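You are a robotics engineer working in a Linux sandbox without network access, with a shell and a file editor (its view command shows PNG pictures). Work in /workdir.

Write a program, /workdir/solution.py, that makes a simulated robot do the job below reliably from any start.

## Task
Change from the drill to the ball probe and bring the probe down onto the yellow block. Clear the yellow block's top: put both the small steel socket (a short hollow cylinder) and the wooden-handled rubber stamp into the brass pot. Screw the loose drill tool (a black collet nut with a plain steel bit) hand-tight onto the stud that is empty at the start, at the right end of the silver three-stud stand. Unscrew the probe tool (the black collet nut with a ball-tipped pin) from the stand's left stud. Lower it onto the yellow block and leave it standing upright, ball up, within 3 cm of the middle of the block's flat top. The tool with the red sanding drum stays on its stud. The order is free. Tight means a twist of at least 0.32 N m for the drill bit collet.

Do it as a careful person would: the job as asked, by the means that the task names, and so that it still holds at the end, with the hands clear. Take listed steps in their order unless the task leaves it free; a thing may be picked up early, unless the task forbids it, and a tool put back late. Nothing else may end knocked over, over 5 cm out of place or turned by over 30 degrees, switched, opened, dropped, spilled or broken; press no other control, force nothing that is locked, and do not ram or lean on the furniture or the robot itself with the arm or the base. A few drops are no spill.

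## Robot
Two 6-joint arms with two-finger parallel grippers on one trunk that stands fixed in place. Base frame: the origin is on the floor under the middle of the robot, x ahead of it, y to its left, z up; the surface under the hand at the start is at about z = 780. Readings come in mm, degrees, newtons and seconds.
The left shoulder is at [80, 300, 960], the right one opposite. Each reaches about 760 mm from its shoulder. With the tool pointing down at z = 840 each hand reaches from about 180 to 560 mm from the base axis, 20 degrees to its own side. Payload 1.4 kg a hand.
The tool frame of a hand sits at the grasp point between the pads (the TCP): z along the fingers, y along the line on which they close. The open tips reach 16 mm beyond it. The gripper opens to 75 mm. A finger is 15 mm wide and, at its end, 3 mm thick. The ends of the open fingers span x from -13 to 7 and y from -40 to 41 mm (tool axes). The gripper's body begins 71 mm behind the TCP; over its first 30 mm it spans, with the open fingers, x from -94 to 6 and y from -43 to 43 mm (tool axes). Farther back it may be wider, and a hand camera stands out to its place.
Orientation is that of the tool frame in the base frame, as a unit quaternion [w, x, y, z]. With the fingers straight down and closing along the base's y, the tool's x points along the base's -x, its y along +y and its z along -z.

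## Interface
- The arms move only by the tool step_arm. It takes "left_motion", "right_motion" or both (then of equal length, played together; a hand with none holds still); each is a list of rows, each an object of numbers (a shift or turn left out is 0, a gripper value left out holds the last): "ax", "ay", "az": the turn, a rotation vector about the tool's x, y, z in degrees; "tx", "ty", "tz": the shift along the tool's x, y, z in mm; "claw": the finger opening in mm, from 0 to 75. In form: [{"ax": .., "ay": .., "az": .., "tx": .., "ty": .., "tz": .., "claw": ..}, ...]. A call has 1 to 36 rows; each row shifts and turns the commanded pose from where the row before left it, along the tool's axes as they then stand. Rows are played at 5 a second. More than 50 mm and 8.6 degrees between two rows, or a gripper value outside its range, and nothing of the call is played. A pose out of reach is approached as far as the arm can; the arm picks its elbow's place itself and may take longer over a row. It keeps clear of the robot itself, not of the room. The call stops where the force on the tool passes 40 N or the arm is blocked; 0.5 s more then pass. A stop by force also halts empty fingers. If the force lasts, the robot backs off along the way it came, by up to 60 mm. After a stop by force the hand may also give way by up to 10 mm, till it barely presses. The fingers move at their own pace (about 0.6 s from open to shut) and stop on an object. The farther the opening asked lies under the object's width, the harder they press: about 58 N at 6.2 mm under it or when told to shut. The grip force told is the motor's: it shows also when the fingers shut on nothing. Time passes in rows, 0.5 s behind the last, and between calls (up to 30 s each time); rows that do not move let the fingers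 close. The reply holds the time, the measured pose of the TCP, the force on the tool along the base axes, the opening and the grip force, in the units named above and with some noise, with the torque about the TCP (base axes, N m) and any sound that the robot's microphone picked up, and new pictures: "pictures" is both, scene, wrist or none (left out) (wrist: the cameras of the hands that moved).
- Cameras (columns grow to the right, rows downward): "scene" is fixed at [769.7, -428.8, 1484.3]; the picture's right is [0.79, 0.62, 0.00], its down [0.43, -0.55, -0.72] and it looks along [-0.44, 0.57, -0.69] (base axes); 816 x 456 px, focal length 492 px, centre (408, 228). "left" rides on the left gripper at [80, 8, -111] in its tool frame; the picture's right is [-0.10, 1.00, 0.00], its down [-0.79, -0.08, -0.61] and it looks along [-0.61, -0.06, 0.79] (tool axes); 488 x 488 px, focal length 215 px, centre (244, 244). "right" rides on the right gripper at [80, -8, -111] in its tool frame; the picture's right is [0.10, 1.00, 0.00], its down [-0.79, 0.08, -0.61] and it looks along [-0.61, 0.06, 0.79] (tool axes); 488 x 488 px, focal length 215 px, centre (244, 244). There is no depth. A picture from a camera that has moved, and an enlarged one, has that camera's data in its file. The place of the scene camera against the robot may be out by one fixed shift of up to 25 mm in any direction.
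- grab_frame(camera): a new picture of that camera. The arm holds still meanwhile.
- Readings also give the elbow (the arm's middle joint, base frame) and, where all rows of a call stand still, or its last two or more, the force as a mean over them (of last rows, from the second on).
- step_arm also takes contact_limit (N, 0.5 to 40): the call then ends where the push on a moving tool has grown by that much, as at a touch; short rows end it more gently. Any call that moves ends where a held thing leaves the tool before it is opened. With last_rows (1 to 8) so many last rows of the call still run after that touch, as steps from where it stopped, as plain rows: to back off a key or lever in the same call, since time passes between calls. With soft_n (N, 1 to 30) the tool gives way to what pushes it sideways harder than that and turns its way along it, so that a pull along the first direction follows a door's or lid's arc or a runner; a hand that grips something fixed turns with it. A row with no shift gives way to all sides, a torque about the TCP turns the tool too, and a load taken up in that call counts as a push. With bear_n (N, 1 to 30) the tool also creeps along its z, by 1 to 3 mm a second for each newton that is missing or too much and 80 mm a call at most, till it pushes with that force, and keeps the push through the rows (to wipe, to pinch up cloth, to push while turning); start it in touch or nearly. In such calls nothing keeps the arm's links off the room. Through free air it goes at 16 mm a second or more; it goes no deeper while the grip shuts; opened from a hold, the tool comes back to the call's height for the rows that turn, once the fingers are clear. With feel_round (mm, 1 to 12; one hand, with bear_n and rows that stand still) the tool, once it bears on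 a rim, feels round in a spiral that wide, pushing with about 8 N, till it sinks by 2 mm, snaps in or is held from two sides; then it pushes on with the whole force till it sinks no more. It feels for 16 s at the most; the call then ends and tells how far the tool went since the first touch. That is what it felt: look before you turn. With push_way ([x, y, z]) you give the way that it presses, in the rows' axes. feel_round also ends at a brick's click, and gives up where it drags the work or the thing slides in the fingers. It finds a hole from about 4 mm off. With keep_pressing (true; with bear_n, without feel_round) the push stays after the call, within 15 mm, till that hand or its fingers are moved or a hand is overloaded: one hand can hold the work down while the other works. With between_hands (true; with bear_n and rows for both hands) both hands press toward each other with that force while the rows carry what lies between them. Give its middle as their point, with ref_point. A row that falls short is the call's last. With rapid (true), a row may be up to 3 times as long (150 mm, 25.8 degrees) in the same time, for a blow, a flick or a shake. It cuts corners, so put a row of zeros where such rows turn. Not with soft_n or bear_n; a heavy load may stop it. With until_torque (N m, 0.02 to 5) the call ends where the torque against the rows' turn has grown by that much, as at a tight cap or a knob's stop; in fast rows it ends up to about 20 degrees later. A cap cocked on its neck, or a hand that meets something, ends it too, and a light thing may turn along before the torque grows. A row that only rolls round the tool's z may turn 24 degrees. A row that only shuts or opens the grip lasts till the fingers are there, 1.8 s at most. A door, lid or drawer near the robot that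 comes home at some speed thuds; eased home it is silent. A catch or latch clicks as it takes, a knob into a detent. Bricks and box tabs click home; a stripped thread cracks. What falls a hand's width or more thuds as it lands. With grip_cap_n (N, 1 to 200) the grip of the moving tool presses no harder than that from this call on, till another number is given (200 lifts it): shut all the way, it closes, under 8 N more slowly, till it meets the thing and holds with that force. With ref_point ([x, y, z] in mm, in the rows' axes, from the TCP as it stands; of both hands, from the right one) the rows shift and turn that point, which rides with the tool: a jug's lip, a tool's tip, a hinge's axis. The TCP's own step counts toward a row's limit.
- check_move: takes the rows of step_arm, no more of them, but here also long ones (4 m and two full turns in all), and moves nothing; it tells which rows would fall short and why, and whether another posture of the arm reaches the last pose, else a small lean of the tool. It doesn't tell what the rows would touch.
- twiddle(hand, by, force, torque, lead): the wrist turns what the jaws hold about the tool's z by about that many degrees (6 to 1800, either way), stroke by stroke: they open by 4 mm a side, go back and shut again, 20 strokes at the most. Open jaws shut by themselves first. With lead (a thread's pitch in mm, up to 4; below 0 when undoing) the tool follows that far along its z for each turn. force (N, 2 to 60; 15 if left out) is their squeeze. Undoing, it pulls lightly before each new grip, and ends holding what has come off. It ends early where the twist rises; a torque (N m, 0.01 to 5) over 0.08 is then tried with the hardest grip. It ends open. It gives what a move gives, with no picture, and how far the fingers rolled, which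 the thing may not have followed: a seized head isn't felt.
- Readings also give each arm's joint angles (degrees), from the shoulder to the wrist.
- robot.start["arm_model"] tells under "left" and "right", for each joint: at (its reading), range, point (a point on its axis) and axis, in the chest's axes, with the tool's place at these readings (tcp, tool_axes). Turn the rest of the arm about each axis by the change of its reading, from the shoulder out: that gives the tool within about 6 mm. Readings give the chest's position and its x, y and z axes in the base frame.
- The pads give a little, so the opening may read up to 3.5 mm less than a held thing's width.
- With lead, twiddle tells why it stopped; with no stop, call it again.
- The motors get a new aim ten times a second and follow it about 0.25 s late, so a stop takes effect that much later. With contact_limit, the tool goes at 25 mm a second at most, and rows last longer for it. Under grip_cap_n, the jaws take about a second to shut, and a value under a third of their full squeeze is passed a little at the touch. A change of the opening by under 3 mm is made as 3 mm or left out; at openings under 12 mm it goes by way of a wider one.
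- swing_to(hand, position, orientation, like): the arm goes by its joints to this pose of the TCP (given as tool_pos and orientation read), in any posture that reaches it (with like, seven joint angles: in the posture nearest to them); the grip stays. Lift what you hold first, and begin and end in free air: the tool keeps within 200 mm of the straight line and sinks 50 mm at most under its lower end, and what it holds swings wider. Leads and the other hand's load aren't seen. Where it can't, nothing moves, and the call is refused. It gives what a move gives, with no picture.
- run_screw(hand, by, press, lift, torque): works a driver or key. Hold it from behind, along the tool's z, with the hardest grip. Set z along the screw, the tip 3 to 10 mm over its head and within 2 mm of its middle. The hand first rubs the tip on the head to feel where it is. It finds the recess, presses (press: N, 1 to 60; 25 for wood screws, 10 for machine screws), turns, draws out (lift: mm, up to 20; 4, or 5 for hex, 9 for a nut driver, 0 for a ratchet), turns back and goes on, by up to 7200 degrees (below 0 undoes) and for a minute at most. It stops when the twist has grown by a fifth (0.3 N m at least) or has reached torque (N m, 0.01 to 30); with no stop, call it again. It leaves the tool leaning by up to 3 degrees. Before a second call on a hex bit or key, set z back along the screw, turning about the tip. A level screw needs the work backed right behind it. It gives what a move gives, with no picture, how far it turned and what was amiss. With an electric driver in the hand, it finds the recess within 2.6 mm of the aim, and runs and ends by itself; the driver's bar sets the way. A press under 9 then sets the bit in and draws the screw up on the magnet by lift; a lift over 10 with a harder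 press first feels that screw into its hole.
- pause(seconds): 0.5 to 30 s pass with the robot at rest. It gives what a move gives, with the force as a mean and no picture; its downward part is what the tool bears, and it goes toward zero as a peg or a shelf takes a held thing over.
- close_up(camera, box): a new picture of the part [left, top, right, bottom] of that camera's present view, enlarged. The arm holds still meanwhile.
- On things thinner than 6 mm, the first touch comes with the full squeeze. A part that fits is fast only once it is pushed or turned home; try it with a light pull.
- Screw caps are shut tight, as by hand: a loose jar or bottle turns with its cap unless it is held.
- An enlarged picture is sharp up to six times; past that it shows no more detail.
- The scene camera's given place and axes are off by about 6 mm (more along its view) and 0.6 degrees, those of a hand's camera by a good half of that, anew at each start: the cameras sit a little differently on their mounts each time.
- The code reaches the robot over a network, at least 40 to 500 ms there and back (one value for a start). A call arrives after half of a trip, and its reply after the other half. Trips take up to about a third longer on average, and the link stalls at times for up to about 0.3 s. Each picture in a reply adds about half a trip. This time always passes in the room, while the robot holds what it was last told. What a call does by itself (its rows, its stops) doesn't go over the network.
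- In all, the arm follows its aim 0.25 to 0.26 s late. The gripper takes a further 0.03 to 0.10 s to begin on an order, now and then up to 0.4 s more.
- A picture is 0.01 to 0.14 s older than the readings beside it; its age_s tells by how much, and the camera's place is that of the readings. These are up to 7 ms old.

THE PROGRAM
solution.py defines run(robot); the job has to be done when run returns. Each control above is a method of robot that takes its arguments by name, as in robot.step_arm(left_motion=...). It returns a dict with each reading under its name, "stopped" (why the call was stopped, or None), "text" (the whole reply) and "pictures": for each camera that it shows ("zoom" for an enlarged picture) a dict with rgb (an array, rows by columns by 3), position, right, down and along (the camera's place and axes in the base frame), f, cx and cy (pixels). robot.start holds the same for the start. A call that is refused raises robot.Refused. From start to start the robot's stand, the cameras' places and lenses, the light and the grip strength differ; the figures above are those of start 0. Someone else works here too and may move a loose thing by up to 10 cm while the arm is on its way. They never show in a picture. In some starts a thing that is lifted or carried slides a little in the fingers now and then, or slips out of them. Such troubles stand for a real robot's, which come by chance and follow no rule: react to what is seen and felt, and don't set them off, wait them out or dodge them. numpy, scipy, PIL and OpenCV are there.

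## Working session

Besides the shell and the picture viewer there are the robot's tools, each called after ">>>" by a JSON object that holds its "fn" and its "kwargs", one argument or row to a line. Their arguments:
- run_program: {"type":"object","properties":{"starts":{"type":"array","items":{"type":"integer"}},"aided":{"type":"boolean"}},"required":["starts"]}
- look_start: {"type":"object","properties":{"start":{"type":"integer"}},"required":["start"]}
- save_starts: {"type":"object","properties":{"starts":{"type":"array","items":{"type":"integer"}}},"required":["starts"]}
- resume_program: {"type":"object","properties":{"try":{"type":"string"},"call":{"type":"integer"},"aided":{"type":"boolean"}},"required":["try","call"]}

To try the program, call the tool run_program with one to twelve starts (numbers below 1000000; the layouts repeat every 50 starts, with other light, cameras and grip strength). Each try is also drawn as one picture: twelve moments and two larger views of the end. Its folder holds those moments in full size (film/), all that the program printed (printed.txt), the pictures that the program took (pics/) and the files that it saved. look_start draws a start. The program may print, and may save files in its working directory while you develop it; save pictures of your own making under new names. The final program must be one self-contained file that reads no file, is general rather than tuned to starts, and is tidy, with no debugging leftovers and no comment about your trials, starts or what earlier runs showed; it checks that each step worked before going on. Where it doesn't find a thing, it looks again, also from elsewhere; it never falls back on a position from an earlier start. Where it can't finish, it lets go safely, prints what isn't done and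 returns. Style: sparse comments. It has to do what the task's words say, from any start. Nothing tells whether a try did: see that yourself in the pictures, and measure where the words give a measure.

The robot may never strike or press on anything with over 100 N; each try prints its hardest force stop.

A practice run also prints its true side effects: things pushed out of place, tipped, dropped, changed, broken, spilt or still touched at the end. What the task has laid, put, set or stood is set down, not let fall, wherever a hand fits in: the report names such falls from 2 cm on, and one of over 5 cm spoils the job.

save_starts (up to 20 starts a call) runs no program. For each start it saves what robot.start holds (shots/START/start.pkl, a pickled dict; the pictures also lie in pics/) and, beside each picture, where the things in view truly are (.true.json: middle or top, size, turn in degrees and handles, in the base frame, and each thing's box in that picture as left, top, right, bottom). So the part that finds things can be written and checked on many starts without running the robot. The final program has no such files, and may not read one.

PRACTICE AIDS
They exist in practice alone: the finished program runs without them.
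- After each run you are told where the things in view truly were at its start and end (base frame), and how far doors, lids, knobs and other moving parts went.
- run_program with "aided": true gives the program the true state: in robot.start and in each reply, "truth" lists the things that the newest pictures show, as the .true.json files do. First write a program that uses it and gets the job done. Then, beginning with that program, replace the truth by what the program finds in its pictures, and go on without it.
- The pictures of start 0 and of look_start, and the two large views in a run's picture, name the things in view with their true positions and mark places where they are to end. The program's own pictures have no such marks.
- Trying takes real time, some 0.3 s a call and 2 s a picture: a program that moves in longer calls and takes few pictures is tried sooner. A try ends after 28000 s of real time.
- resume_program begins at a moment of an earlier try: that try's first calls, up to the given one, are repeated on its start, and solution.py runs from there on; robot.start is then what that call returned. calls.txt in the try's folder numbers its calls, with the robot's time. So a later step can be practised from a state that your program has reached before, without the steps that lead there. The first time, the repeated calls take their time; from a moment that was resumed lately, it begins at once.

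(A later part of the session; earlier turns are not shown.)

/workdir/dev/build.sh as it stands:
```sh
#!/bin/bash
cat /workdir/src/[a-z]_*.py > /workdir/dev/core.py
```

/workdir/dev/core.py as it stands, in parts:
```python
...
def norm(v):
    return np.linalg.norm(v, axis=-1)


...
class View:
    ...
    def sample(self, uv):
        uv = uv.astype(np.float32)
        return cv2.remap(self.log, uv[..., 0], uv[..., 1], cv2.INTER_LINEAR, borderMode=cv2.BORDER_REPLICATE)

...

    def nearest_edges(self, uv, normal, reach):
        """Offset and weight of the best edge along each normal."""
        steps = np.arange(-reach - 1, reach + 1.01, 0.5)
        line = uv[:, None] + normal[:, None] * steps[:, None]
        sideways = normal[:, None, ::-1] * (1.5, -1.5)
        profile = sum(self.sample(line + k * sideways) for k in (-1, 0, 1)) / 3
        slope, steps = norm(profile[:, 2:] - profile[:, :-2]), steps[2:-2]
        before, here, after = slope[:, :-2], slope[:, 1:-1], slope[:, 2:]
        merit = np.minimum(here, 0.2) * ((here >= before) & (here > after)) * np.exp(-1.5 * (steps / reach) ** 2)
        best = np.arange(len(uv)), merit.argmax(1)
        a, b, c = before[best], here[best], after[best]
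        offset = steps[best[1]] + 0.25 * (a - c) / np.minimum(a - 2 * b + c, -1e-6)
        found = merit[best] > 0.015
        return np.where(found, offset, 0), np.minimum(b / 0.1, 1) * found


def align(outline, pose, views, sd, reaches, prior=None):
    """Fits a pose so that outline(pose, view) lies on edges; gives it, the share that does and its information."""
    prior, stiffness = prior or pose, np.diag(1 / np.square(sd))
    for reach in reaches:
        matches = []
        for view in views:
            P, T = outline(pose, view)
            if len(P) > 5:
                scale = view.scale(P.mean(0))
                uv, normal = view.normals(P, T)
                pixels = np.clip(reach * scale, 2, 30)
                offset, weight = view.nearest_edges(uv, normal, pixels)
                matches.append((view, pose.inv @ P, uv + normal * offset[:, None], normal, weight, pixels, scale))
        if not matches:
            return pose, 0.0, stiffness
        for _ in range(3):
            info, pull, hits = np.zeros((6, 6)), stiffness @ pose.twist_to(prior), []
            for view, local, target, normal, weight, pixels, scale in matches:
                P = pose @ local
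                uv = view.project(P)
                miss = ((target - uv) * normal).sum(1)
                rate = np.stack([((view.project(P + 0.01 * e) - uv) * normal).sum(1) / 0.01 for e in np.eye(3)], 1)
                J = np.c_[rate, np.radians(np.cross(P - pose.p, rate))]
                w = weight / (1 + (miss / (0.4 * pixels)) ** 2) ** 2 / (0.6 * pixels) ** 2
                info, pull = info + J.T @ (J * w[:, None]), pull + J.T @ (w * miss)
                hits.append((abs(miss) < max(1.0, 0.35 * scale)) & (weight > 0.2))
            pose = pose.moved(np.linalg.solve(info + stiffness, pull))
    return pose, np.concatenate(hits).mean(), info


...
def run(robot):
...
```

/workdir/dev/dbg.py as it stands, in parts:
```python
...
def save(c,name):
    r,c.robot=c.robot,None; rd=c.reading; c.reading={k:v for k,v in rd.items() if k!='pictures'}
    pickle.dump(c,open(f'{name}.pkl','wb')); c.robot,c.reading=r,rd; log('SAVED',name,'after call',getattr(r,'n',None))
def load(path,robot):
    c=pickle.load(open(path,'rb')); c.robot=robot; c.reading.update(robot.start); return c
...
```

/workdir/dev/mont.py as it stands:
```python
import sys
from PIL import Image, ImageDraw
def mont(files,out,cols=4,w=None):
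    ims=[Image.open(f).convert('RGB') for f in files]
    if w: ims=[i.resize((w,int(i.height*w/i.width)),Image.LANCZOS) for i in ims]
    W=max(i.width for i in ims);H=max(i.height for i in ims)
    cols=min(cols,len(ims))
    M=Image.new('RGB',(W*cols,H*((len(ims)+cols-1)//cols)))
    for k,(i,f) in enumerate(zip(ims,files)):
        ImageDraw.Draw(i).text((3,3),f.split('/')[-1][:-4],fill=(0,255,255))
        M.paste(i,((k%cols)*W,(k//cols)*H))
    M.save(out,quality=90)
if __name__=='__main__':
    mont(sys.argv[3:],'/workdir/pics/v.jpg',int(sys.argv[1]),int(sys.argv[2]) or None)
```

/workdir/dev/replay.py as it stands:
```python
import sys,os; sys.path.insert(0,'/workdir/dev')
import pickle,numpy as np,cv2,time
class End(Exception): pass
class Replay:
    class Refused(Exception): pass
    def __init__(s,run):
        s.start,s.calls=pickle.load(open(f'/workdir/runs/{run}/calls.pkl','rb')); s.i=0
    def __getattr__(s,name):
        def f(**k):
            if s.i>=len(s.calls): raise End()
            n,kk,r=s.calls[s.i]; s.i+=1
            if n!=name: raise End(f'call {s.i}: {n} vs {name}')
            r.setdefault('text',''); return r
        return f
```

>>> {"fn": "run_program", "kwargs": {
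  "starts": [0],
  "aided": true
}}

```text
start 0: the program ran to its end; ended at 133 s after 90 calls; force stops 0; side effects: none; picture: runs/016_start0/film.png
truly, at the start (base frame, mm): socket middle [580.0, 144.0, 852.0], turned -90.0 degrees; brass oil pot middle [600.0, -120.0, 820.0], turned -90.0 degrees; rubber stamp middle [580.0, 78.0, 872.0], turned -90.0 degrees; right collet stud middle [400.0, -5.0, 809.0], turned -90.0 degrees; left collet stud middle [400.0, 165.0, 809.0], turned -90.0 degrees; ball probe collet middle [400.0, 165.0, 853.0], turned -90.0 degrees; yellow block top top [580.0, 110.0, 835.0], turned 0.0 degrees; sanding block middle [380.0, 480.0, 795.0], turned -80.0 degrees; sanding drum collet middle [400.0, 80.0, 853.0], turned -90.0 degrees; drill bit collet middle [490.0, -110.0, 817.0], turned -90.0 degrees; small yellow block middle [578.0, 110.0, 813.0], turned 0.0 degrees; sponge middle [380.0, 630.0, 796.0]; index card middle [510.0, 640.0, 781.0], turned -95.0 degrees; molded cover middle [680.0, 570.0, 797.0], turned -86.0 degrees; scrap tin middle [800.0, 350.0, 818.0], turned -90.0 degrees
truly, at the end (base frame, mm): socket middle [580.0, 144.0, 852.0], turned -90.0 degrees; brass oil pot middle [600.0, -120.0, 820.0], turned -90.0 degrees; rubber stamp middle [580.0, 78.0, 872.0], turned -90.0 degrees; right collet stud middle [400.0, -5.0, 809.0], turned -90.0 degrees; left collet stud middle [400.0, 165.0, 809.0], turned -90.0 degrees; ball probe collet middle [400.0, 165.0, 853.0], turned -90.0 degrees; yellow block top top [580.0, 110.0, 835.0], turned 0.0 degrees; scrap tin middle [800.0, 350.0, 818.0], turned -90.0 degrees; small yellow block middle [578.0, 110.0, 813.0], turned 0.0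 degrees; drill bit collet middle [490.0, -110.0, 817.0], turned -90.0 degrees; molded cover middle [680.0, 570.0, 797.0], turned -86.0 degrees; plastic test coupon middle [850.0, 510.0, 786.0], turned -93.0 degrees; sanding drum collet middle [400.0, 80.0, 853.0], turned -90.0 degrees; hand brush middle [859.0, 100.0, 819.0], turned 0.0 degrees; sanding block middle [380.0, 480.0, 795.0], turned -80.0 degrees; ink pad middle [1020.0, 330.0, 788.0], turned -90.0 degrees
```

```bash
cd /workdir; grep "^R" runs/016*/log.txt
```

```text
R go 60 2.9 [ 0.01 45.72 61.01 43.3  89.8   0.  ] [602.9 299.4 900.9] [-12.3  -0.9  -1.7]
R   wait 4.4 [ 0.01 45.71 60.99 43.28 89.8   0.1 ] [603.1 299.4 901.1] [-7.4  0.  -1.2]
R   wait 5.9 [ 0.01 45.7  60.99 43.29 89.8   0.1 ] [603.1 299.4 901.2] [-6.8 -0.4 -0.7]
R   wait 7.3 [-0.   45.71 60.98 43.27 89.8   0.1 ] [603.2 299.5 901.2] [-6.1 -0.5 -0.5]
R   wait 8.8 [-0.   45.72 60.97 43.26 89.8   0.1 ] [603.3 299.5 901.2] [-6.7  0.  -0.6]
R   wait 10.3 [-0.01 45.77 60.88 43.3  89.8   0.1 ] [603.4 299.6 901.2] [-5.9  0.9 -1. ]
R step(0, 0, -15)x3 12.0 [-0.03 46.16 62.98 40.1  89.81 -0.  ] [606.7 299.9 890. ] [-4.8 -0.1  1.3]
R   wait 13.6 [-0.03 46.23 63.01 40.14 89.81  0.1 ] [606.3 299.8 889.2] [-0.8 -0.3  1.6]
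R   wait 15.1 [-0.04 46.24 63.01 40.14 89.81  0.1 ] [606.3 299.9 889.1] [-2.  -0.1  1.5]
R   wait 16.6 [-0.03 46.24 63.02 40.15 89.81 -0.  ] [606.2 299.9 889. ] [-1.4 -1.1  2.1]
R   wait 18.1 [-0.03 46.25 63.02 40.15 89.81 -0.  ] [606.2 299.9 888.9] [-1.4  0.3  1.8]
R step(0, 0, -4)x1 19.4 [-0.02 46.23 63.8  39.24 89.81  0.1 ] [606.4 299.7 885.9] [0.2 0.1 1.1]
R step(0, 0, -4)x1 20.6 [-0.05 46.21 64.86 38.26 89.79  0.  ] [605.5 300.  881.2] [ 0.1 -0.2  1.3]
R step(0, 0, -4)x1 21.9 [-0.07 46.32 65.11 37.75 89.79  0.  ] [606.3 300.2 879.6] [ 2.5 -1.4  3.3]
R step(0, 0, -4)x1 23.1 [-0.06 46.54 65.97 36.8  89.79  0.  ] [605.8 300.1 873.9] [-8.8 -0.8  0.3]
R   wait 24.6 [-0.06 46.55 65.97 36.8  89.79  0.  ] [605.8 300.1 873.8] [-2.4 -0.3  1.1]
R   wait 26.1 [-0.06 46.56 65.97 36.79 89.79  0.  ] [605.8 300.1 873.7] [-2.8  0.1  0.7]
R   wait 27.5 [-0.06 46.56 65.97 36.79 89.79  0.  ] [605.8 300.1 873.7] [-2.6  0.   0.4]
R step(3, 0, 0)x1 28.7 [-0.06 47.39 65.31 36.92 89.79  0.  ] [607.1 300.1 869.7] [-7.3 -1.4 -1.4]
R   wait 30.1 [-0.06 47.38 65.3  36.91 89.79  0.  ] [607.2 300.1 869.9] [-6.8  0.  -1. ]
R   wait 31.8 [-0.06 47.38 65.3  36.91 89.79  0.  ] [607.2 300.1 869.9] [-6.2  0.1 -0.7]
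R   wait 33.5 [-0.06 47.39 65.29 36.9  89.79  0.  ] [607.3 300.1 869.9] [-6.7  0.7 -1.5]
R step(-3, 0, 0)x1 34.6 [-0.06 47.32 65.45 36.74 89.79  0.  ] [607.3 300.1 869.9] [ 1.3 -0.9  1.5]
R   wait 36.1 [-0.06 47.31 65.51 36.7  89.79  0.  ] [607.2 300.1 869.7] [ 2.1 -0.4  1.1]
R   wait 37.6 [-0.06 47.32 65.51 36.7  89.79  0.  ] [607.2 300.1 869.6] [2.9 0.2 1.4]
R   wait 39.1 [-0.06 47.32 65.52 36.71 89.79  0.  ] [607.1 300.1 869.5] [1.3 0.8 1. ]
R step(0, 0, 20)x4 40.9 [-0.09 47.46 62.68 40.8  89.8   0.  ] [603.5 300.4 878.8] [-3.5 -0.5 -2. ]
R   wait 42.4 [-0.05 47.45 62.67 40.8  89.88  0.  ] [603.6 300.2 879. ] [-2.5 -0.1 -1.5]
R   wait 43.9 [-0.05 47.43 62.69 40.77 89.88  0.  ] [603.7 300.2 879.1] [-1.6 -0.3 -2.3]
R   wait 45.4 [-0.05 47.41 62.68 40.78 89.88  0.  ] [603.7 300.2 879.3] [-1.7  0.3 -1.6]
R go 45 46.9 [ 0.13 52.49 46.8  49.81 89.99  0.1 ] [626.6 298.7 911.4] [-7.7  0.2 -0.7]
R   wait 48.5 [ 0.15 52.48 46.8  49.81 90.01  0.1 ] [626.6 298.6 911.5] [-4.8  0.3 -0.7]
R   wait 50.0 [ 0.15 52.48 46.8  49.81 90.01  0.1 ] [626.6 298.6 911.5] [-4.8 -0.1 -0.3]
R   wait 51.5 [ 0.15 52.49 46.8  49.81 90.01  0.1 ] [626.6 298.6 911.4] [-4.8 -0.3 -0.9]
R   wait 53.0 [ 0.15 52.49 46.8  49.81 90.01  0.1 ] [626.6 298.6 911.4] [-4.4  0.8 -0.1]
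R   wait 54.4 [ 0.15 52.51 46.8  49.79 90.01  0.1 ] [626.7 298.6 911.3] [-4.3  0.2 -0.2]
R step(0, 0, -15)x3 56.0 [ 0.21 52.6  49.47 47.16 90.1   0.1 ] [627.1 298.2 898.6] [-1.   0.3  2.1]
R   wait 57.6 [ 0.17 52.59 49.48 47.18 90.01  0.1 ] [627.  298.4 898.6] [0.6 1.2 0.9]
R   wait 59.0 [ 0.17 52.6  49.49 47.19 90.01  0.1 ] [626.9 298.4 898.4] [-0.1  0.1  2.2]
R   wait 60.5 [ 0.17 52.61 49.49 47.18 90.01  0.1 ] [626.9 298.4 898.3] [0.  0.5 1.7]
R   wait 62.2 [ 0.17 52.6  49.54 47.15 90.01  0.1 ] [626.8 298.4 898.2] [1.6 0.  0.5]
R step(0, 0, -4)x1 63.4 [ 0.17 52.53 50.5  46.23 90.01  0.1 ] [626.8 298.4 894.6] [1.8 0.3 2.3]
R step(0, 0, -4)x1 64.5 [ 0.03 52.58 51.3  45.41 89.99  0.1 ] [626.9 299.7 890.6] [-7.6 -0.7  0.5]
R step(0, 0, -4)x1 65.7 [ 0.19 52.64 51.62 44.65 90.1   0.1 ] [628.5 298.5 889.3] [-0.8  0.8  1.5]
R step(0, 0, -4)x1 66.9 [ 0.15 52.58 52.58 43.99 90.01  0.1 ] [627.4 298.6 885.2] [-0.4  0.   1. ]
R   wait 68.3 [ 0.17 52.6  52.58 43.98 90.01  0.1 ] [627.4 298.4 885. ] [0.6 0.3 1.4]
R   wait 69.8 [ 0.2  52.6  52.59 43.99 90.1   0.1 ] [627.3 298.4 884.9] [-1.1 -0.2  1.5]
R   wait 71.3 [ 0.2  52.61 52.63 43.93 90.1   0.1 ] [627.3 298.4 884.7] [-0.1  0.4  1.4]
R step(3, 0, 0)x1 72.5 [ 0.07 53.69 51.79 44.1  90.01  0.1 ] [628.7 299.4 879.1] [-15.3   0.5  -1.6]
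R   wait 74.1 [ 0.13 53.69 51.63 44.14 89.99  0.1 ] [629.1 298.7 879.9] [-7.   0.4 -0.6]
R   wait 75.6 [ 0.13 53.71 51.61 44.16 89.99  0.1 ] [629.1 298.7 879.9] [-7.   0.4 -0.6]
R   wait 77.0 [ 0.16 53.72 51.6  44.14 90.08  0.1 ] [629.2 298.7 879.9] [-8.1  0.4 -0.7]
R step(-3, 0, 0)x1 78.2 [ 0.15 53.55 52.43 43.66 90.09  0.1 ] [627.9 298.8 877.3] [4.2 0.6 1.9]
R   wait 79.8 [ 0.15 53.56 52.44 43.67 90.09  0.1 ] [627.8 298.8 877.1] [2.8 0.6 0.5]
R   wait 81.2 [ 0.16 53.54 52.51 43.64 90.08  0.1 ] [627.7 298.7 877. ] [ 2.6 -0.5  0.9]
R   wait 82.7 [ 0.16 53.54 52.51 43.64 90.08  0.1 ] [627.7 298.7 877. ] [2.5 0.5 0.5]
R step(0, 0, 20)x4 84.5 [ 0.08 53.81 49.33 47.53 90.01  0.1 ] [624.7 299.3 887.4] [-2.3  0.2 -2.4]
R   wait 86.1 [ 0.1  53.8  49.32 47.52 90.1   0.1 ] [624.8 299.3 887.5] [-1.1  0.  -2. ]
R   wait 87.6 [ 0.1  53.79 49.32 47.52 90.1   0.1 ] [624.8 299.3 887.6] [-1.2  0.5 -2.1]
R   wait 89.2 [ 0.1  53.78 49.3  47.52 90.1   0.1 ] [624.9 299.3 887.8] [-0.4 -0.2 -2. ]
R go 34 90.5 [-0.03 59.25 33.69 55.52 89.91  0.1 ] [642.9 300.1 914.3] [-2.6 -0.9  0.4]
R   wait 92.0 [-0.08 59.4  32.9  55.69 89.89  0.1 ] [644.6 300.5 917.2] [4.9 0.1 2. ]
R   wait 93.5 [-0.08 59.38 32.97 55.67 89.9   0.1 ] [644.5 300.6 917. ] [5.1 0.2 2.9]
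R   wait 95.0 [-0.08 59.39 32.98 55.68 89.9   0.1 ] [644.4 300.6 916.8] [3.9 0.3 1.6]
R   wait 96.4 [-0.08 59.42 33.01 55.7  89.9   0.1 ] [644.2 300.6 916.4] [ 4.1 -0.9  1.5]
R   wait 97.9 [-0.09 59.42 33.02 55.72 89.9   0.1 ] [644.1 300.7 916.3] [ 4.  -0.6  1.7]
R step(0, 0, -15)x3 99.7 [-0.06 58.19 40.09 50.79 89.89  0.1 ] [641.3 300.3 894.3] [10.3  0.2  1.6]
R   wait 101.1 [-0.09 58.21 40.27 50.76 89.9   0.1 ] [640.8 300.6 893.1] [ 3.7 -0.7  1.1]
R   wait 102.6 [-0.09 58.22 40.27 50.75 89.9   0.1 ] [640.8 300.6 893. ] [ 3.4 -1.1  1.6]
R   wait 104.2 [-0.09 58.21 40.28 50.77 89.9   0.1 ] [640.7 300.7 893. ] [4.5 0.1 0.8]
R   wait 105.8 [-0.09 58.22 40.28 50.77 89.9   0.1 ] [640.7 300.7 892.9] [ 3.6 -0.7  0.9]
R step(0, 0, -4)x1 107.1 [-0.05 58.1  41.34 49.95 89.89  0.1 ] [640.2 300.2 889.1] [-0.2 -0.1  1.9]
R step(0, 0, -4)x1 108.2 [-0.11 57.91 42.7  48.69 89.9   0.1 ] [640.5 300.9 884.8] [ 5.4 -0.1  0.8]
R step(0, 0, -4)x1 109.4 [-0.07 57.86 43.26 47.97 89.89  0.1 ] [641.3 300.4 883.1] [ 3.7 -0.4  2.4]
R step(0, 0, -4)x1 110.6 [-0.06 57.78 44.61 47.02 89.89  0.1 ] [640.  300.3 877.4] [-5.7  0.1  0.3]
R   wait 112.1 [-0.09 57.75 44.63 46.97 89.9   0.1 ] [640.1 300.6 877.6] [1.1 0.2 1. ]
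R   wait 113.6 [-0.09 57.75 44.63 46.97 89.9   0.1 ] [640.1 300.7 877.6] [ 1.3 -0.4 -0.2]
R   wait 115.1 [-0.09 57.74 44.64 46.98 89.9   0.1 ] [640.  300.7 877.6] [ 2.2 -0.4  0.5]
R step(3, 0, 0)x1 116.3 [ 0.02 58.22 42.79 47.68 89.89  0.1 ] [643.8 299.5 882.8] [-14.7  -0.8  -2.4]
R   wait 117.8 [-0.08 58.2  42.68 47.68 89.9   0.1 ] [644.2 300.6 883.6] [-8.3 -0.9 -1.2]
R   wait 119.2 [-0.08 58.25 42.6  47.73 89.9   0.1 ] [644.2 300.6 883.6] [-7.5 -0.4 -0.8]
R   wait 120.8 [-0.08 58.25 42.59 47.71 89.9   0.1 ] [644.3 300.6 883.6] [-6.7  0.1 -0.7]
R step(-3, 0, 0)x1 122.0 [-0.09 57.97 43.9  46.91 89.9   0.1 ] [642.9 300.7 879.8] [2.3 0.7 1.4]
R   wait 123.6 [-0.09 57.96 43.97 46.88 89.9   0.1 ] [642.8 300.6 879.6] [2.  0.6 1.9]
R   wait 125.1 [-0.09 57.96 43.97 46.88 89.9   0.1 ] [642.8 300.6 879.6] [ 3.3 -0.1  0.8]
R   wait 126.6 [-0.09 57.96 43.98 46.9  89.9   0.1 ] [642.7 300.6 879.5] [ 2.6 -0.1  0.6]
R step(0, 0, 20)x4 128.6 [-0.18 58.72 38.59 51.83 89.89  0.  ] [641.8 301.6 896.4] [ 3.7 -1.2 -0.2]
R   wait 130.1 [-0.16 58.74 38.59 51.83 89.89  0.  ] [641.8 301.4 896.2] [-3.9 -1.1 -0.3]
R   wait 131.6 [-0.17 58.74 38.59 51.83 89.89  0.  ] [641.8 301.5 896.2] [-3.8 -0.6 -0.9]
R   wait 133.1 [-0.17 58.73 38.59 51.83 89.89  0.  ] [641.8 301.5 896.3] [-3.7 -0.8 -0.9]
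```

```bash
cd /workdir; python - <<'E'
import json,glob
f=sorted(glob.glob('shots/0/pics/*scene*.true.json'))[0]
d=json.load(open(f))
for t in (d if isinstance(d,list) else d.get('things',d)):
    if any(k in t['name'] for k in('socket','pot','stamp','goal')): print(t)
E
ls runs/015_start0/pics | grep png | sed -n 28,50p; cd dev; R=../runs/015_start0; python - <<'E'
import pickle,cv2,numpy as np
s,c=pickle.load(open('../runs/015_start0/calls.pkl','rb'))
ims=[c[n-1][2]['pictures']['zoom']['rgb'] for n in (168,173,192)]
cv2.imwrite('../pics/v.jpg',np.hstack(ims)[...,::-1])
E
```

```text
{'name': 'socket', 'centre': [580.0, 144.0, 852.0], 'size': [19.0, 18.0, 28.0], 'yaw': -90.0, 'tilt': 4, 'foot_top_z': [838.0, 867.0], 'box': [520, 245, 532, 263]}
{'name': 'brass oil pot', 'centre': [600.0, -120.0, 820.0], 'size': [84.0, 82.0, 80.0], 'yaw': -90.0, 'tilt': 0, 'foot_top_z': [780.0, 860.0], 'box': [417, 339, 478, 416]}
{'name': 'rubber stamp', 'centre': [580.0, 78.0, 872.0], 'size': [62.0, 32.0, 78.0], 'yaw': -90.0, 'tilt': 4, 'foot_top_z': [831.0, 914.0], 'handles': [[580.0, 76.0, 894.0]], 'box': [489, 250, 523, 298]}
184_zoom.png
186_zoom.png
189_zoom.png
190_right.png
193_zoom.png
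196_zoom.png
202_zoom.png
205_zoom.png
206_zoom.png
210_zoom.png
230_zoom.png
234_zoom.png
236_zoom.png
357_zoom.png
359_zoom.png
367_zoom.png
368_zoom.png
371_zoom.png
373_zoom.png
377_zoom.png
379_zoom.png
381_zoom.png
383_zoom.png
```

View /workdir/pics/v.jpg

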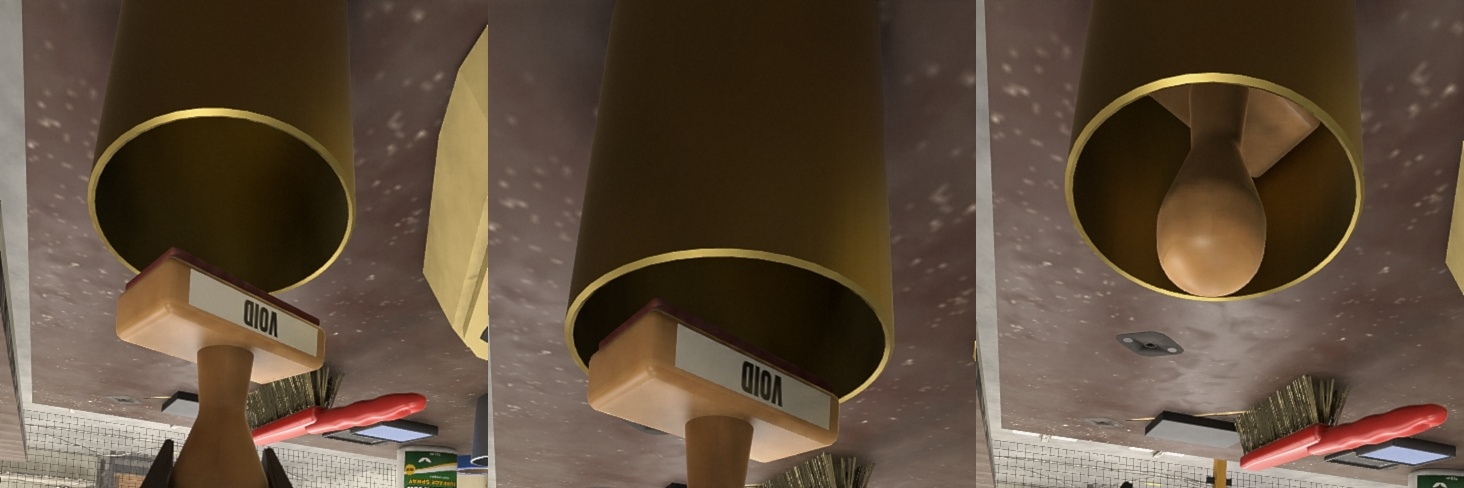

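```bash
cd /workdir; python - <<'E'
from PIL import Image
a=Image.open('start0/pics/000_scene.png').convert('RGB').crop((380,300,816,456)).resize((1308,468),Image.LANCZOS)
b=Image.open('runs/015_start0/film.png').convert('RGB').crop((200,860,640,960)).resize((1320,300),Image.LANCZOS)
m=Image.new('RGB',(1320,768)); m.paste(a,(0,0)); m.paste(b,(0,468)); m.save('pics/v.jpg',quality=92)
E
```

```text
(no output)
```

View /workdir/pics/v.jpg

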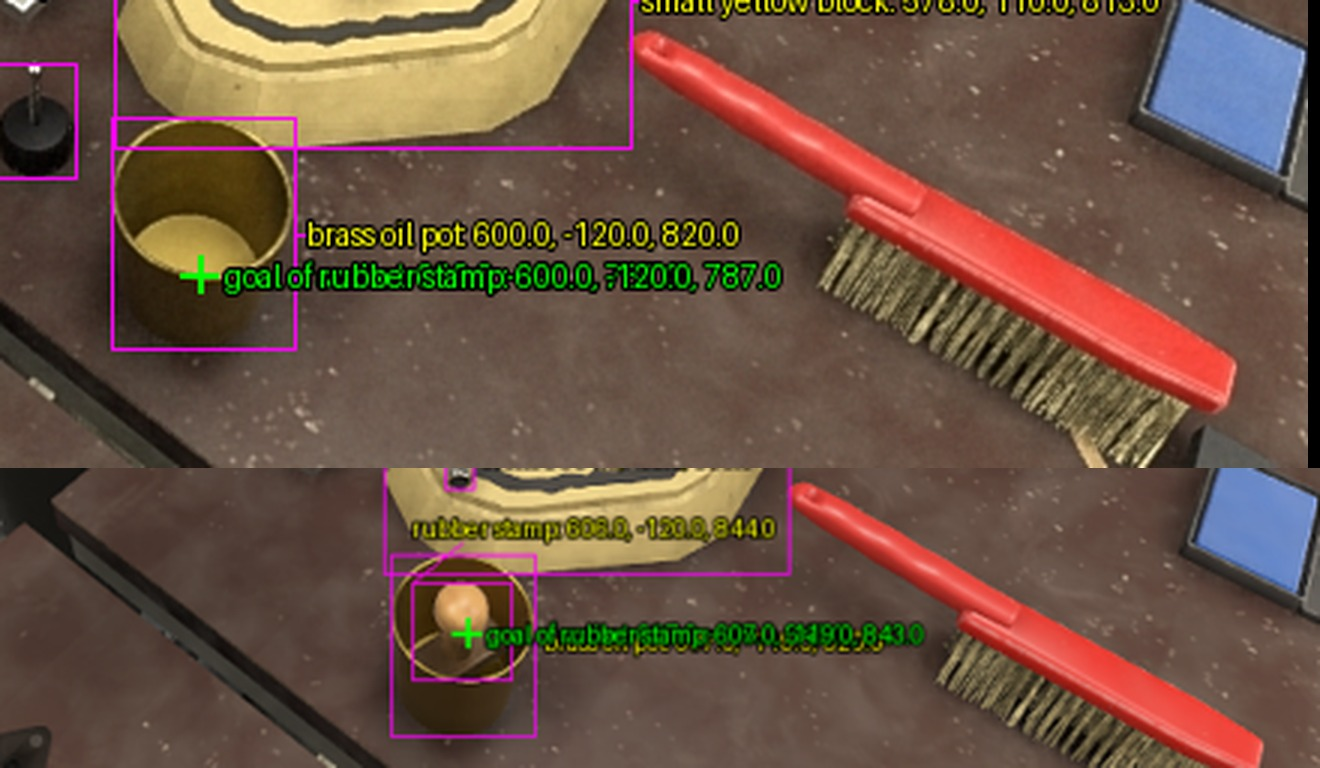

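```bash
cd /workdir/runs/015_start0; awk '/X> start_thread/{f=1} f{print} /X> put_in_pot/{if(f)exit}' log.txt | cut -c1-215 | grep -v "\[57.5\]\|\[0.0\]" | cut -d' ' -f1,2,5- | sed 's/ w=.*g=[0-9.]*//'; cat printed.txt | head -5
```

```text
X> start_thread
#30 t=62.5 n=18   p=[407.4, -19.8, 865.1] F=[2.1, 1.6, -1.8] M=[-0.04, -0.01, -0.04]
#31 t=63.7 n=1   p=[408.6, -18.4, 859.3] F=[2.2, 1.8, 1.6] M=[-0.06, 0.03, 0.0]
#32 t=64.9 n=1   p=[402.5, -19.6, 854.0] F=[-4.2, -3.0, -1.5] M=[0.01, -0.03, -0.01]
#33 t=66.0 n=1   p=[404.8, -19.3, 854.4] F=[-0.9, -1.1, -2.9] M=[0.01, 0.02, 0.03]
#34 close_up 'box': [159, 179, 331, 350]}
  drill tool [ 4.1 -0.1 22.4] [  32.9 -156.2   -6.1] moved [-0.1 -0.1  0.1  0.1 -0.1 -0. ] share 0.93
#35 close_up 'box': [197, 135, 296, 234]}
  stud [412.9   2.9 818.3] [-0.  0.  1.] share 0.79 0.1s
#36 t=69.3 n=3   p=[405.5, -15.8, 846.2] F=[1.2, -0.3, 1.0] M=[-0.06, 0.04, 0.03]
#37 t=70.5 n=1   p=[403.3, -16.1, 840.2] F=[5.7, 3.1, 1.6] M=[-0.18, 0.46, -0.05]
X> feel
#38 t=71.8 n=1   p=[403.1, -16.1, 839.9] F=[4.5, 1.0, 2.7] M=[-0.22, 0.51, 0.04]
#39 t=73.0 n=1   p=[403.1, -16.0, 839.8] F=[5.4, 2.3, 5.5] M=[-0.11, 0.37, 0.06]
X< feel
X> offset_on_stud
#40 close_up 'box': [202, 164, 293, 254]}
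  drill tool [413.1   2.5 824.6] [ 0.2  0.4 72.3] moved [-0.2 -0.3  0.1  0.1  0.5  0. ] share 0.96
  stud [412.8   2.8 819.1] [-0.  0.  1.] moved [-0.1 -0.1  0.  -0.   0.   0. ] share 0.93
X< offset_on_stud -0.2  0. ]
#41 t=77.0 n=11   p=[400.7, -14.8, 837.9] F=[-5.8, -7.6, 0.9] M=[0.1, -0.13, 0.09]
X> comes_off
X> feel 18.603004094542825
#42 t=78.8 n=4   p=[400.7, -15.3, 838.6] F=[1.8, 0.7, -8.1] M=[-0.35, 0.03, 0.1]
#43 t=80.0 n=1   p=[400.9, -15.6, 838.7] F=[-1.7, -1.9, -10.3] M=[-0.36, -0.04, 0.1]
#44 t=81.2 n=1   p=[400.5, -15.3, 838.8] F=[-3.2, -4.0, -13.4] M=[-0.34, -0.03, 0.12]
X< feel 25.7]
#45 t=82.7 n=2   p=[401.0, -15.4, 838.1] F=[0.1, -0.6, -0.7] M=[-0.26, 0.1, 0.0]
X< comes_off
#46 t=83.8 n=1   p=[401.2, -15.6, 838.4] F=[-1.4, -2.0, -3.2] M=[-0.23, -0.07, -0.01]
#47 t=86.5 n=5  {'until_torque': 0.25} p=[400.0, -13.4, 840.3] F=[-3.7, -6.5, -2.7] M=[-0.08, 0.02, 0.1]
#49 t=92.1 n=15   p=[400.0, -12.8, 847.2] F=[-2.6, 0.0, -0.9] M=[-0.01, -0.08, -0.1]
#50 t=93.3 n=1   p=[404.3, -14.5, 841.9] F=[-2.9, -1.3, 0.3] M=[-0.02, 0.08, -0.05]
#51 t=94.6 n=1   p=[401.0, -17.8, 836.1] F=[-6.4, -4.7, -0.1] M=[-0.01, -0.04, -0.08]
#52 t=95.9 n=1   p=[403.1, -14.8, 836.9] F=[3.2, 2.4, -0.8] M=[-0.02, 0.03, 0.03]
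#54 t=102.2 n=15  {'until_torque': 0.25} p=[403.0, -14.8, 837.4] F=[-4.9, -7.2, -0.4] M=[-0.28, 0.0, 0.11]
#56 t=107.9 n=15   p=[400.6, -14.0, 844.4] F=[0.9, 0.5, -0.3] M=[-0.05, 0.04, -0.09]
#57 t=109.1 n=1   p=[402.4, -15.9, 838.2] F=[2.4, 2.3, 0.8] M=[-0.01, 0.08, -0.01]
#59 t=115.7 n=15  {'until_torque': 0.25} p=[402.5, -14.5, 838.2] F=[4.5, 1.4, 0.7] M=[-0.44, 0.36, 0.11]
#61 t=121.5 n=15   p=[401.3, -14.4, 839.4] F=[-5.1, -3.4, 0.4] M=[0.0, 0.03, -0.04]
#62 t=122.7 n=1   p=[402.2, -15.8, 838.1] F=[-4.7, -2.8, -0.2] M=[0.03, 0.0, -0.02]
#64 t=130.3 n=15  {'until_torque': 0.25} p=[402.3, -14.3, 837.6] F=[-3.7, -4.2, 0.0] M=[-0.55, 0.3, 0.14]
#66 t=136.1 n=15   p=[400.9, -14.0, 838.0] F=[-4.6, -2.0, 0.0] M=[0.01, -0.04, -0.05]
#67 t=137.3 n=1   p=[403.9, -15.9, 837.4] F=[-3.0, -1.0, 1.1] M=[0.0, 0.0, -0.03]
#69 t=144.3 n=15  {'until_torque': 0.25} p=[402.3, -14.5, 838.0] F=[2.3, 2.3, 0.8] M=[-0.61, 0.27, 0.08]
#71 t=150.1 n=15   p=[401.2, -14.9, 837.2] F=[-1.2, 0.7, -0.6] M=[-0.03, -0.04, -0.05]
#72 t=151.2 n=1   p=[401.8, -15.4, 838.7] F=[-2.5, -1.7, 0.3] M=[0.0, 0.01, -0.03]
#74 t=158.3 n=16  {'until_torque': 0.25} p=[401.7, -14.6, 837.6] F=[-1.4, -3.3, 0.1] M=[-0.62, 0.34, 0.13]
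#76 t=163.9 n=15   p=[400.4, -15.0, 836.7] F=[-1.4, -0.8, 0.6] M=[-0.08, -0.02, -0.06]
#77 t=165.2 n=1   p=[403.1, -15.3, 834.9] F=[-1.5, -0.6, -1.4] M=[-0.04, -0.03, -0.03]
#79 t=172.7 n=16  {'until_torque': 0.25} p=[402.0, -14.3, 834.8] F=[-3.1, -3.6, 0.1] M=[-0.2, -0.04, 0.09]
#81 t=178.5 n=16   p=[400.0, -13.9, 839.4] F=[-0.3, 0.5, 0.0] M=[-0.06, -0.05, 0.03]
#82 t=179.7 n=1   p=[402.9, -16.2, 836.5] F=[-8.8, -4.8, -0.6] M=[0.04, 0.03, -0.05]
#84 t=186.5 n=15  {'until_torque': 0.25} p=[402.0, -14.1, 836.7] F=[-0.5, -0.4, 1.2] M=[-0.54, 0.2, 0.1]
#86 t=192.1 n=15   p=[399.7, -15.5, 836.5] F=[-5.9, -3.6, 0.5] M=[0.01, -0.01, -0.05]
#87 t=193.3 n=1   p=[403.4, -15.4, 835.1] F=[-5.6, -2.7, 0.0] M=[0.0, 0.0, 0.0]
#89 t=199.3 n=15  {'until_torque': 0.25} p=[402.3, -14.4, 835.2] F=[-2.5, -5.7, 0.2] M=[-0.39, 0.09, 0.06]
#91 t=205.0 n=15   p=[399.9, -13.4, 835.8] F=[0.8, 1.8, 0.0] M=[0.01, 0.05, 0.0]
#92 t=206.2 n=1   p=[403.1, -15.9, 836.0] F=[0.7, 1.2, 0.6] M=[-0.01, 0.03, -0.03]
#94 t=214.3 n=15  {'until_torque': 0.25} p=[402.2, -14.6, 835.0] F=[-5.1, -6.5, 0.1] M=[-0.27, -0.08, 0.12]
#96 t=220.0 n=15   p=[401.2, -14.7, 835.5] F=[-1.5, 0.0, -0.1] M=[-0.05, -0.06, 0.0]
#97 t=221.2 n=1   p=[402.1, -16.4, 835.0] F=[-1.2, 1.6, 0.6] M=[-0.01, 0.07, -0.07]
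#99 t=229.0 n=15  {'until_torque': 0.25} p=[401.6, -14.1, 834.8] F=[-6.4, -6.9, -0.3] M=[-0.09, -0.12, 0.1]
#101 t=234.6 n=15   p=[400.0, -15.6, 834.0] F=[-5.4, -2.1, -0.6] M=[-0.02, -0.02, -0.03]
#102 t=235.8 n=1   p=[403.7, -15.3, 833.6] F=[-9.6, -5.5, -0.5] M=[0.01, -0.01, 0.06]
#104 t=244.1 n=15  {'until_torque': 0.25} p=[404.0, -16.2, 833.0] F=[1.5, 3.5, 3.1] M=[0.16, -0.13, -0.22] STOP stopped in row 15 (right hand): the torque grew by the amount asked; the comma
#106 t=249.5 n=14   p=[400.9, -15.7, 835.1] F=[-5.0, -1.2, 0.3] M=[0.0, -0.01, -0.08]
#107 t=250.7 n=1   p=[402.8, -16.3, 834.6] F=[-4.6, -2.6, 0.3] M=[0.02, 0.0, 0.01]
X> tighten
#109 t=253.6 n=1   p=[403.7, -14.9, 834.7] F=[3.1, 1.3, -0.3] M=[-0.03, 0.01, 0.38]
#110 t=254.8 n=1   p=[403.6, -15.0, 834.6] F=[3.9, 1.9, 0.6] M=[-0.07, 0.02, 0.38]
#111 t=256.0 n=1   p=[403.4, -14.8, 834.5] F=[5.1, 2.7, -0.2] M=[-0.03, 0.04, 0.47]
#112 t=257.3 n=1   p=[403.4, -14.8, 834.4] F=[6.3, 2.4, 0.9] M=[-0.07, 0.19, 0.55]
#113 t=258.5 n=1   p=[403.5, -15.1, 834.2] F=[6.5, 2.2, 0.1] M=[-0.08, 0.36, 0.53]
#114 t=259.7 n=1   p=[403.2, -15.2, 834.1] F=[7.6, 3.5, -0.2] M=[0.07, 0.48, 0.7]
#115 t=260.9 n=1   p=[403.3, -15.3, 833.9] F=[4.2, 1.4, 0.3] M=[0.05, -0.01, 0.64]
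X< tighten
#116 t=262.5 n=2 [59.5]  p=[401.8, -14.7, 833.9] F=[4.9, 2.1, -0.7] M=[0.03, 0.06, 0.07]
#117 t=264.7 n=6   p=[401.9, -15.6, 915.4] F=[-0.7, -1.6, -2.8] M=[0.07, -0.03, 0.03]
X> put_in_pot
put the socket into the pot the socket was not where it had been
put the socket into the pot the socket was not where it had been
put the socket into the pot the socket was not where it had been
put the socket into the pot the socket cannot be passed to the right hand
stand the probe tool on the block the probe tool stands off the block's middle
```

```bash
cd /workdir/dev; R=../runs/015_start0; python mont.py 3 560 $R/fit028* $R/fit029* $R/fit037*
```

```text
(no output)
```

View /workdir/pics/v.jpg

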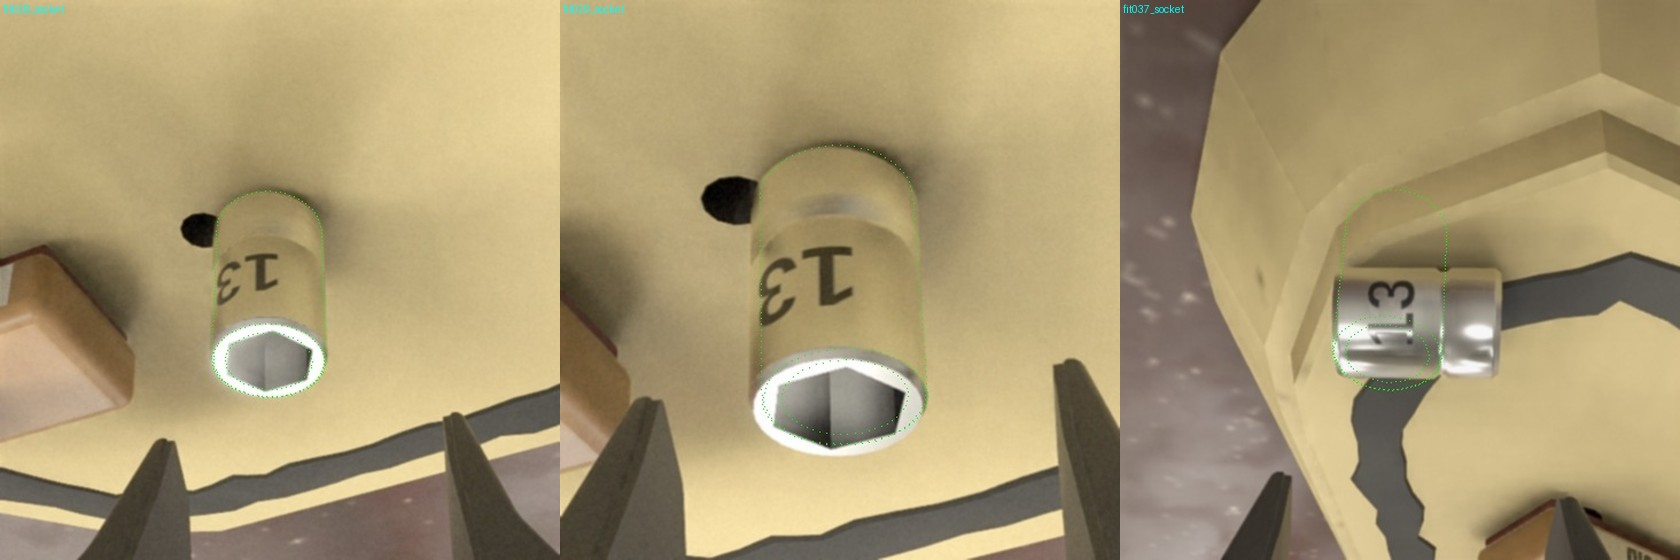

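```bash
cd /workdir/dev; df -h /workdir | tail -1; du -sh ../runs; cat > grab.py <<'E'
"Replays a run with the current core and stores every detect/fit situation."
import sys,pickle,copy,numpy as np,core
from replay import *
from core import *
S=[]
_d=core.detect
def detect(thing,view,places,attitudes,step,sd,others=(),**k):
    r=_d(thing,view,places,attitudes,step,sd,others,**k)
    v=copy.copy(view); v.log=view.log.astype(np.float16); v.blockers=[copy.copy(b) for b in view.blockers]
    S.append(dict(n=rp.i,thing=copy.copy(thing),view=v,places=places,attitudes=attitudes,step=step,sd=sd,others=[copy.copy(o) for o in others],k=k,r=r,by=sys._getframe(2).f_code.co_name))
    return r
core.detect=detect
rp=Replay(sys.argv[1])
try: core.run(rp)
except End as e: print('end',e)
pickle.dump(S,open(f'/tmp/sit_{sys.argv[1]}.pkl','wb')); print(len(S))
E
time python grab.py 015_start0
```

```text
/dev/vda        252G  2.0G   80G   3% /
455M	../runs
put the socket into the pot the socket was not where it had been
put the socket into the pot the socket was not where it had been
put the socket into the pot the socket was not where it had been
put the socket into the pot the socket cannot be passed to the right hand
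stand the probe tool on the block the probe tool stands off the block's middle
stand the probe tool on the block the probe tool was not where it had been
stand the probe tool on the block the probe tool was not where it had been
stand the probe tool on the block the probe tool was not where it had been
86
real	1m19.851s
user	1m46.733s
sys	0m1.667s
```

```bash
cd /workdir; python - <<'E'
p='src/b_vision.py'; s=open(p).read()
old=s[s.index("    def nearest_edges"):s.index("def align(")]
new='''    def nearest_edges(self, uv, normal, reach):
        """Offset and weight of the best edge along each normal; edges that run across the line count less."""
        steps = np.arange(-reach - 1, reach + 1.01, 0.5)
        line = uv[:, None] + normal[:, None] * steps[:, None]
        sideways = normal[:, None, ::-1] * (1.5, -1.5)
        profiles = [self.sample(line + k * sideways) for k in (-1, 0, 1)]
        profile, skew = sum(profiles) / 3, norm(profiles[0] - profiles[2])[:, 1:-1] / 3
        slope, steps = norm(profile[:, 2:] - profile[:, :-2]), steps[2:-2]
        before, here, after = slope[:, :-2], slope[:, 1:-1], slope[:, 2:]
        peaks = (here >= before) & (here > after) & (skew[:, 1:-1] < 0.55 * here)
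        merit = np.minimum(here, 0.2) * peaks * np.exp(-1.5 * (steps / reach) ** 2)
        best = np.arange(len(uv)), merit.argmax(1)
        a, b, c = before[best], here[best], after[best]
        offset = steps[best[1]] + 0.25 * (a - c) / np.minimum(a - 2 * b + c, -1e-6)
        found = merit[best] > 0.015
        return np.where(found, offset, 0), np.minimum(b / 0.1, 1) * found


'''
s=s.replace(old,new).replace("edges that run across the line count less","edges that run askew do not count")
open(p,'w').write(s)
E
dev/build.sh; cd dev; cat > ev.py <<'E'
import sys,pickle,numpy as np,core,time
from core import *
np.set_printoptions(precision=1,suppress=True,linewidth=220)
for i,s in enumerate(pickle.load(open(f'/tmp/sit_{sys.argv[1]}.pkl','rb')),1):
    s['view'].log=s['view'].log.astype(np.float32)
    if s['r'][0] is None: continue
    r=detect(s['thing'],s['view'],s['places'],s['attitudes'],s['step'],s['sd'],s['others'],**s['k'])
    print(i,s['n'],s['by'],s['thing'].name,s['r'][0].p,'%.2f'%s['r'][1],'->',r[0].p if r[0] else None,'%.2f'%r[1])
E
python ev.py 015_start0
```

```text
1 4 sight_stand stand [385.5  79.  772.7] 0.83 -> [385.9  78.3 770.9] 0.83
2 6 sight_stand stand [410.5  91.1 781.2] 0.90 -> [410.5  91.1 781.2] 0.84
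3 8 sight_stand stand [411.6  91.4 779.3] 0.91 -> [411.6  91.3 779.3] 0.87
4 14 sight_stand stand [394.8  58.4 763.7] 0.80 -> [394.8  58.4 763.7] 0.71
5 16 sight_stand stand [413.7  84.4 781.9] 0.91 -> [413.7  84.4 781.9] 0.86
6 18 sight_stand stand [418.4  86.8 776.3] 0.80 -> [418.6  87.2 775.9] 0.72
7 20 <genexpr> stamp [598.8  87.3 830.2] 0.85 -> [598.8  87.3 830.2] 0.81
8 20 <genexpr> stamp [684.9  53.8 780. ] 0.31 -> [684.5  54.  780. ] 0.28
9 20 <genexpr> stamp [598.3  89.4 830.7] 0.90 -> [598.3  89.4 830.7] 0.87
10 20 <genexpr> stamp [706.5 157.  780. ] 0.23 -> [705.2 144.9 780. ] 0.18
11 20 <genexpr> socket [594.4 153.6 835.5] 0.69 -> [596.1 153.3 835.5] 0.61
13 20 <genexpr> socket [594.2 151.8 835.5] 0.76 -> [595.2 152.6 835.6] 0.64
14 20 <genexpr> socket [703.5  66.8 780. ] 0.59 -> [703.   66.6 780. ] 0.34
15 20 <genexpr> brass pot [ 617.5 -111.   780. ] 0.71 -> [ 617.7 -110.8  780. ] 0.66
16 20 <genexpr> brass pot [475.9 -14.8 779.9] 0.23 -> [477.3 -13.9 780. ] 0.14
18 20 <genexpr> drill tool [ 506.8 -102.1  779.9] 0.84 -> [ 506.8 -102.   779.9] 0.82
19 20 <genexpr> drill tool [648.7 239.3 842. ] 0.35 -> [675.9 224.1 840.5] 0.17
21 22 sight drill tool [ 503.9 -104.3  781.5] 0.88 -> [ 503.9 -104.3  781.5] 0.84
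22 25 sight drill tool [ 507.  -104.5  780.6] 0.90 -> [ 506.7 -104.7  780.9] 0.83
23 35 start_thread stud [412.9   2.9 818.3] 0.79 -> [412.9   2.8 818.3] 0.79
24 120 sight socket [592.5 150.2 839.5] 0.87 -> [592.5 150.2 839.5] 0.85
25 122 sight socket [597.8 147.7 836.2] 0.68 -> [594.1 148.7 840.3] 0.76
26 142 sight socket [527.   11.  824.4] 0.66 -> [530.2   7.7 826.8] 0.56
27 145 sight socket [530.9  -8.4 824.1] 0.48 -> [531.5  -7.9 823.2] 0.30
29 146 search socket [540.9 -13.6 822.4] 0.56 -> [541.4 -13.5 822.4] 0.32
30 146 search socket [419.2  74.  780. ] 0.26 -> [419.2  73.7 780. ] 0.19
31 148 sight socket [544.5 -13.1 821.5] 0.49 -> [544.7 -13.1 822.5] 0.33
33 149 search socket [543.6 -14.  822.3] 0.57 -> [544.6 -13.2 822.4] 0.31
34 149 search socket [562.2 -51.7 780. ] 0.34 -> [562.3 -51.7 780. ] 0.27
35 151 sight socket [545.4 -13.5 821.8] 0.55 -> [545.2 -13.6 822. ] 0.37
37 154 sight socket [545.7 -12.5 820.6] 0.48 -> [544.8 -12.3 820.4] 0.38
38 155 search socket [624.2  72.7 829.3] 0.70 -> [624.5  76.4 829.3] 0.39
39 155 search socket [584.  -41.8 780. ] 0.56 -> [660.3  -4.6 780. ] 0.37
40 157 sight stamp [597.   90.1 835.8] 0.68 -> [597.   90.2 835.7] 0.65
41 160 sight stamp [599.4  93.2 834.4] 0.73 -> [599.3  93.2 834.4] 0.70
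42 168 sight brass pot [ 617.5 -116.5  781.2] 0.70 -> [ 617.5 -116.4  781.2] 0.67
43 173 sight brass pot [ 617.5 -116.   780.7] 0.62 -> [ 617.5 -116.1  780.7] 0.60
44 195 unscrew_probe probe tool [410.9 167.4 816.1] 0.94 -> [410.9 167.4 816.1] 0.91
45 197 unscrew_probe probe tool [411.4 166.8 816.1] 0.87 -> [411.4 166.8 816. ] 0.83
46 320 sight probe tool [606.5 116.3 832.8] 0.53 -> [606.  116.5 833.7] 0.35
47 321 search probe tool [611.  116.2 832.4] 0.40 -> [612.4 114.9 832.5] 0.22
49 324 search probe tool [606.9 115.3 832.4] 0.39 -> [605.7 114.7 832.4] 0.28
51 326 search probe tool [566.5 -14.1 822.3] 0.38 -> [575.8  -8.6 822.7] 0.23
52 326 search probe tool [794.3  80.5 780. ] 0.43 -> [596.4 -34.8 780. ] 0.27
56 331 search probe tool [361.4  36.7 780. ] 0.66 -> [361.5  36.7 780. ] 0.47
62 349 search probe tool [266.6 -40.3 780. ] 0.46 -> [265.1 -39.2 780. ] 0.22
66 354 search probe tool [361.2  36.7 780. ] 0.69 -> [361.3  36.6 780. ] 0.55
72 374 search probe tool [265.8 -36.8 780. ] 0.55 -> [265.4 -41.4 780. ] 0.21
76 379 search probe tool [359.8  38.7 780. ] 0.66 -> [360.7  37.1 780. ] 0.52
80 395 search probe tool [284.2   6.6 780. ] 0.50 -> [284.6   6.  780. ] 0.33
82 397 search probe tool [264.7 -35.7 780. ] 0.46 -> [264.7 -35.5 780. ] 0.32
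83 401 search probe tool [619.3 142.1 834.4] 0.42 -> [622.9 144.  834.4] 0.25
86 402 search probe tool [365.6  32.3 780. ] 0.66 -> [361.5  36.5 780. ] 0.49
```

```bash
cd /workdir/dev; R=../runs/015_start0; python mont.py 3 640 $R/fit049* $R/fit051* $R/fit047* $R/fit046* $R/fit048* $R/fit050*
```

```text
(no output)
```

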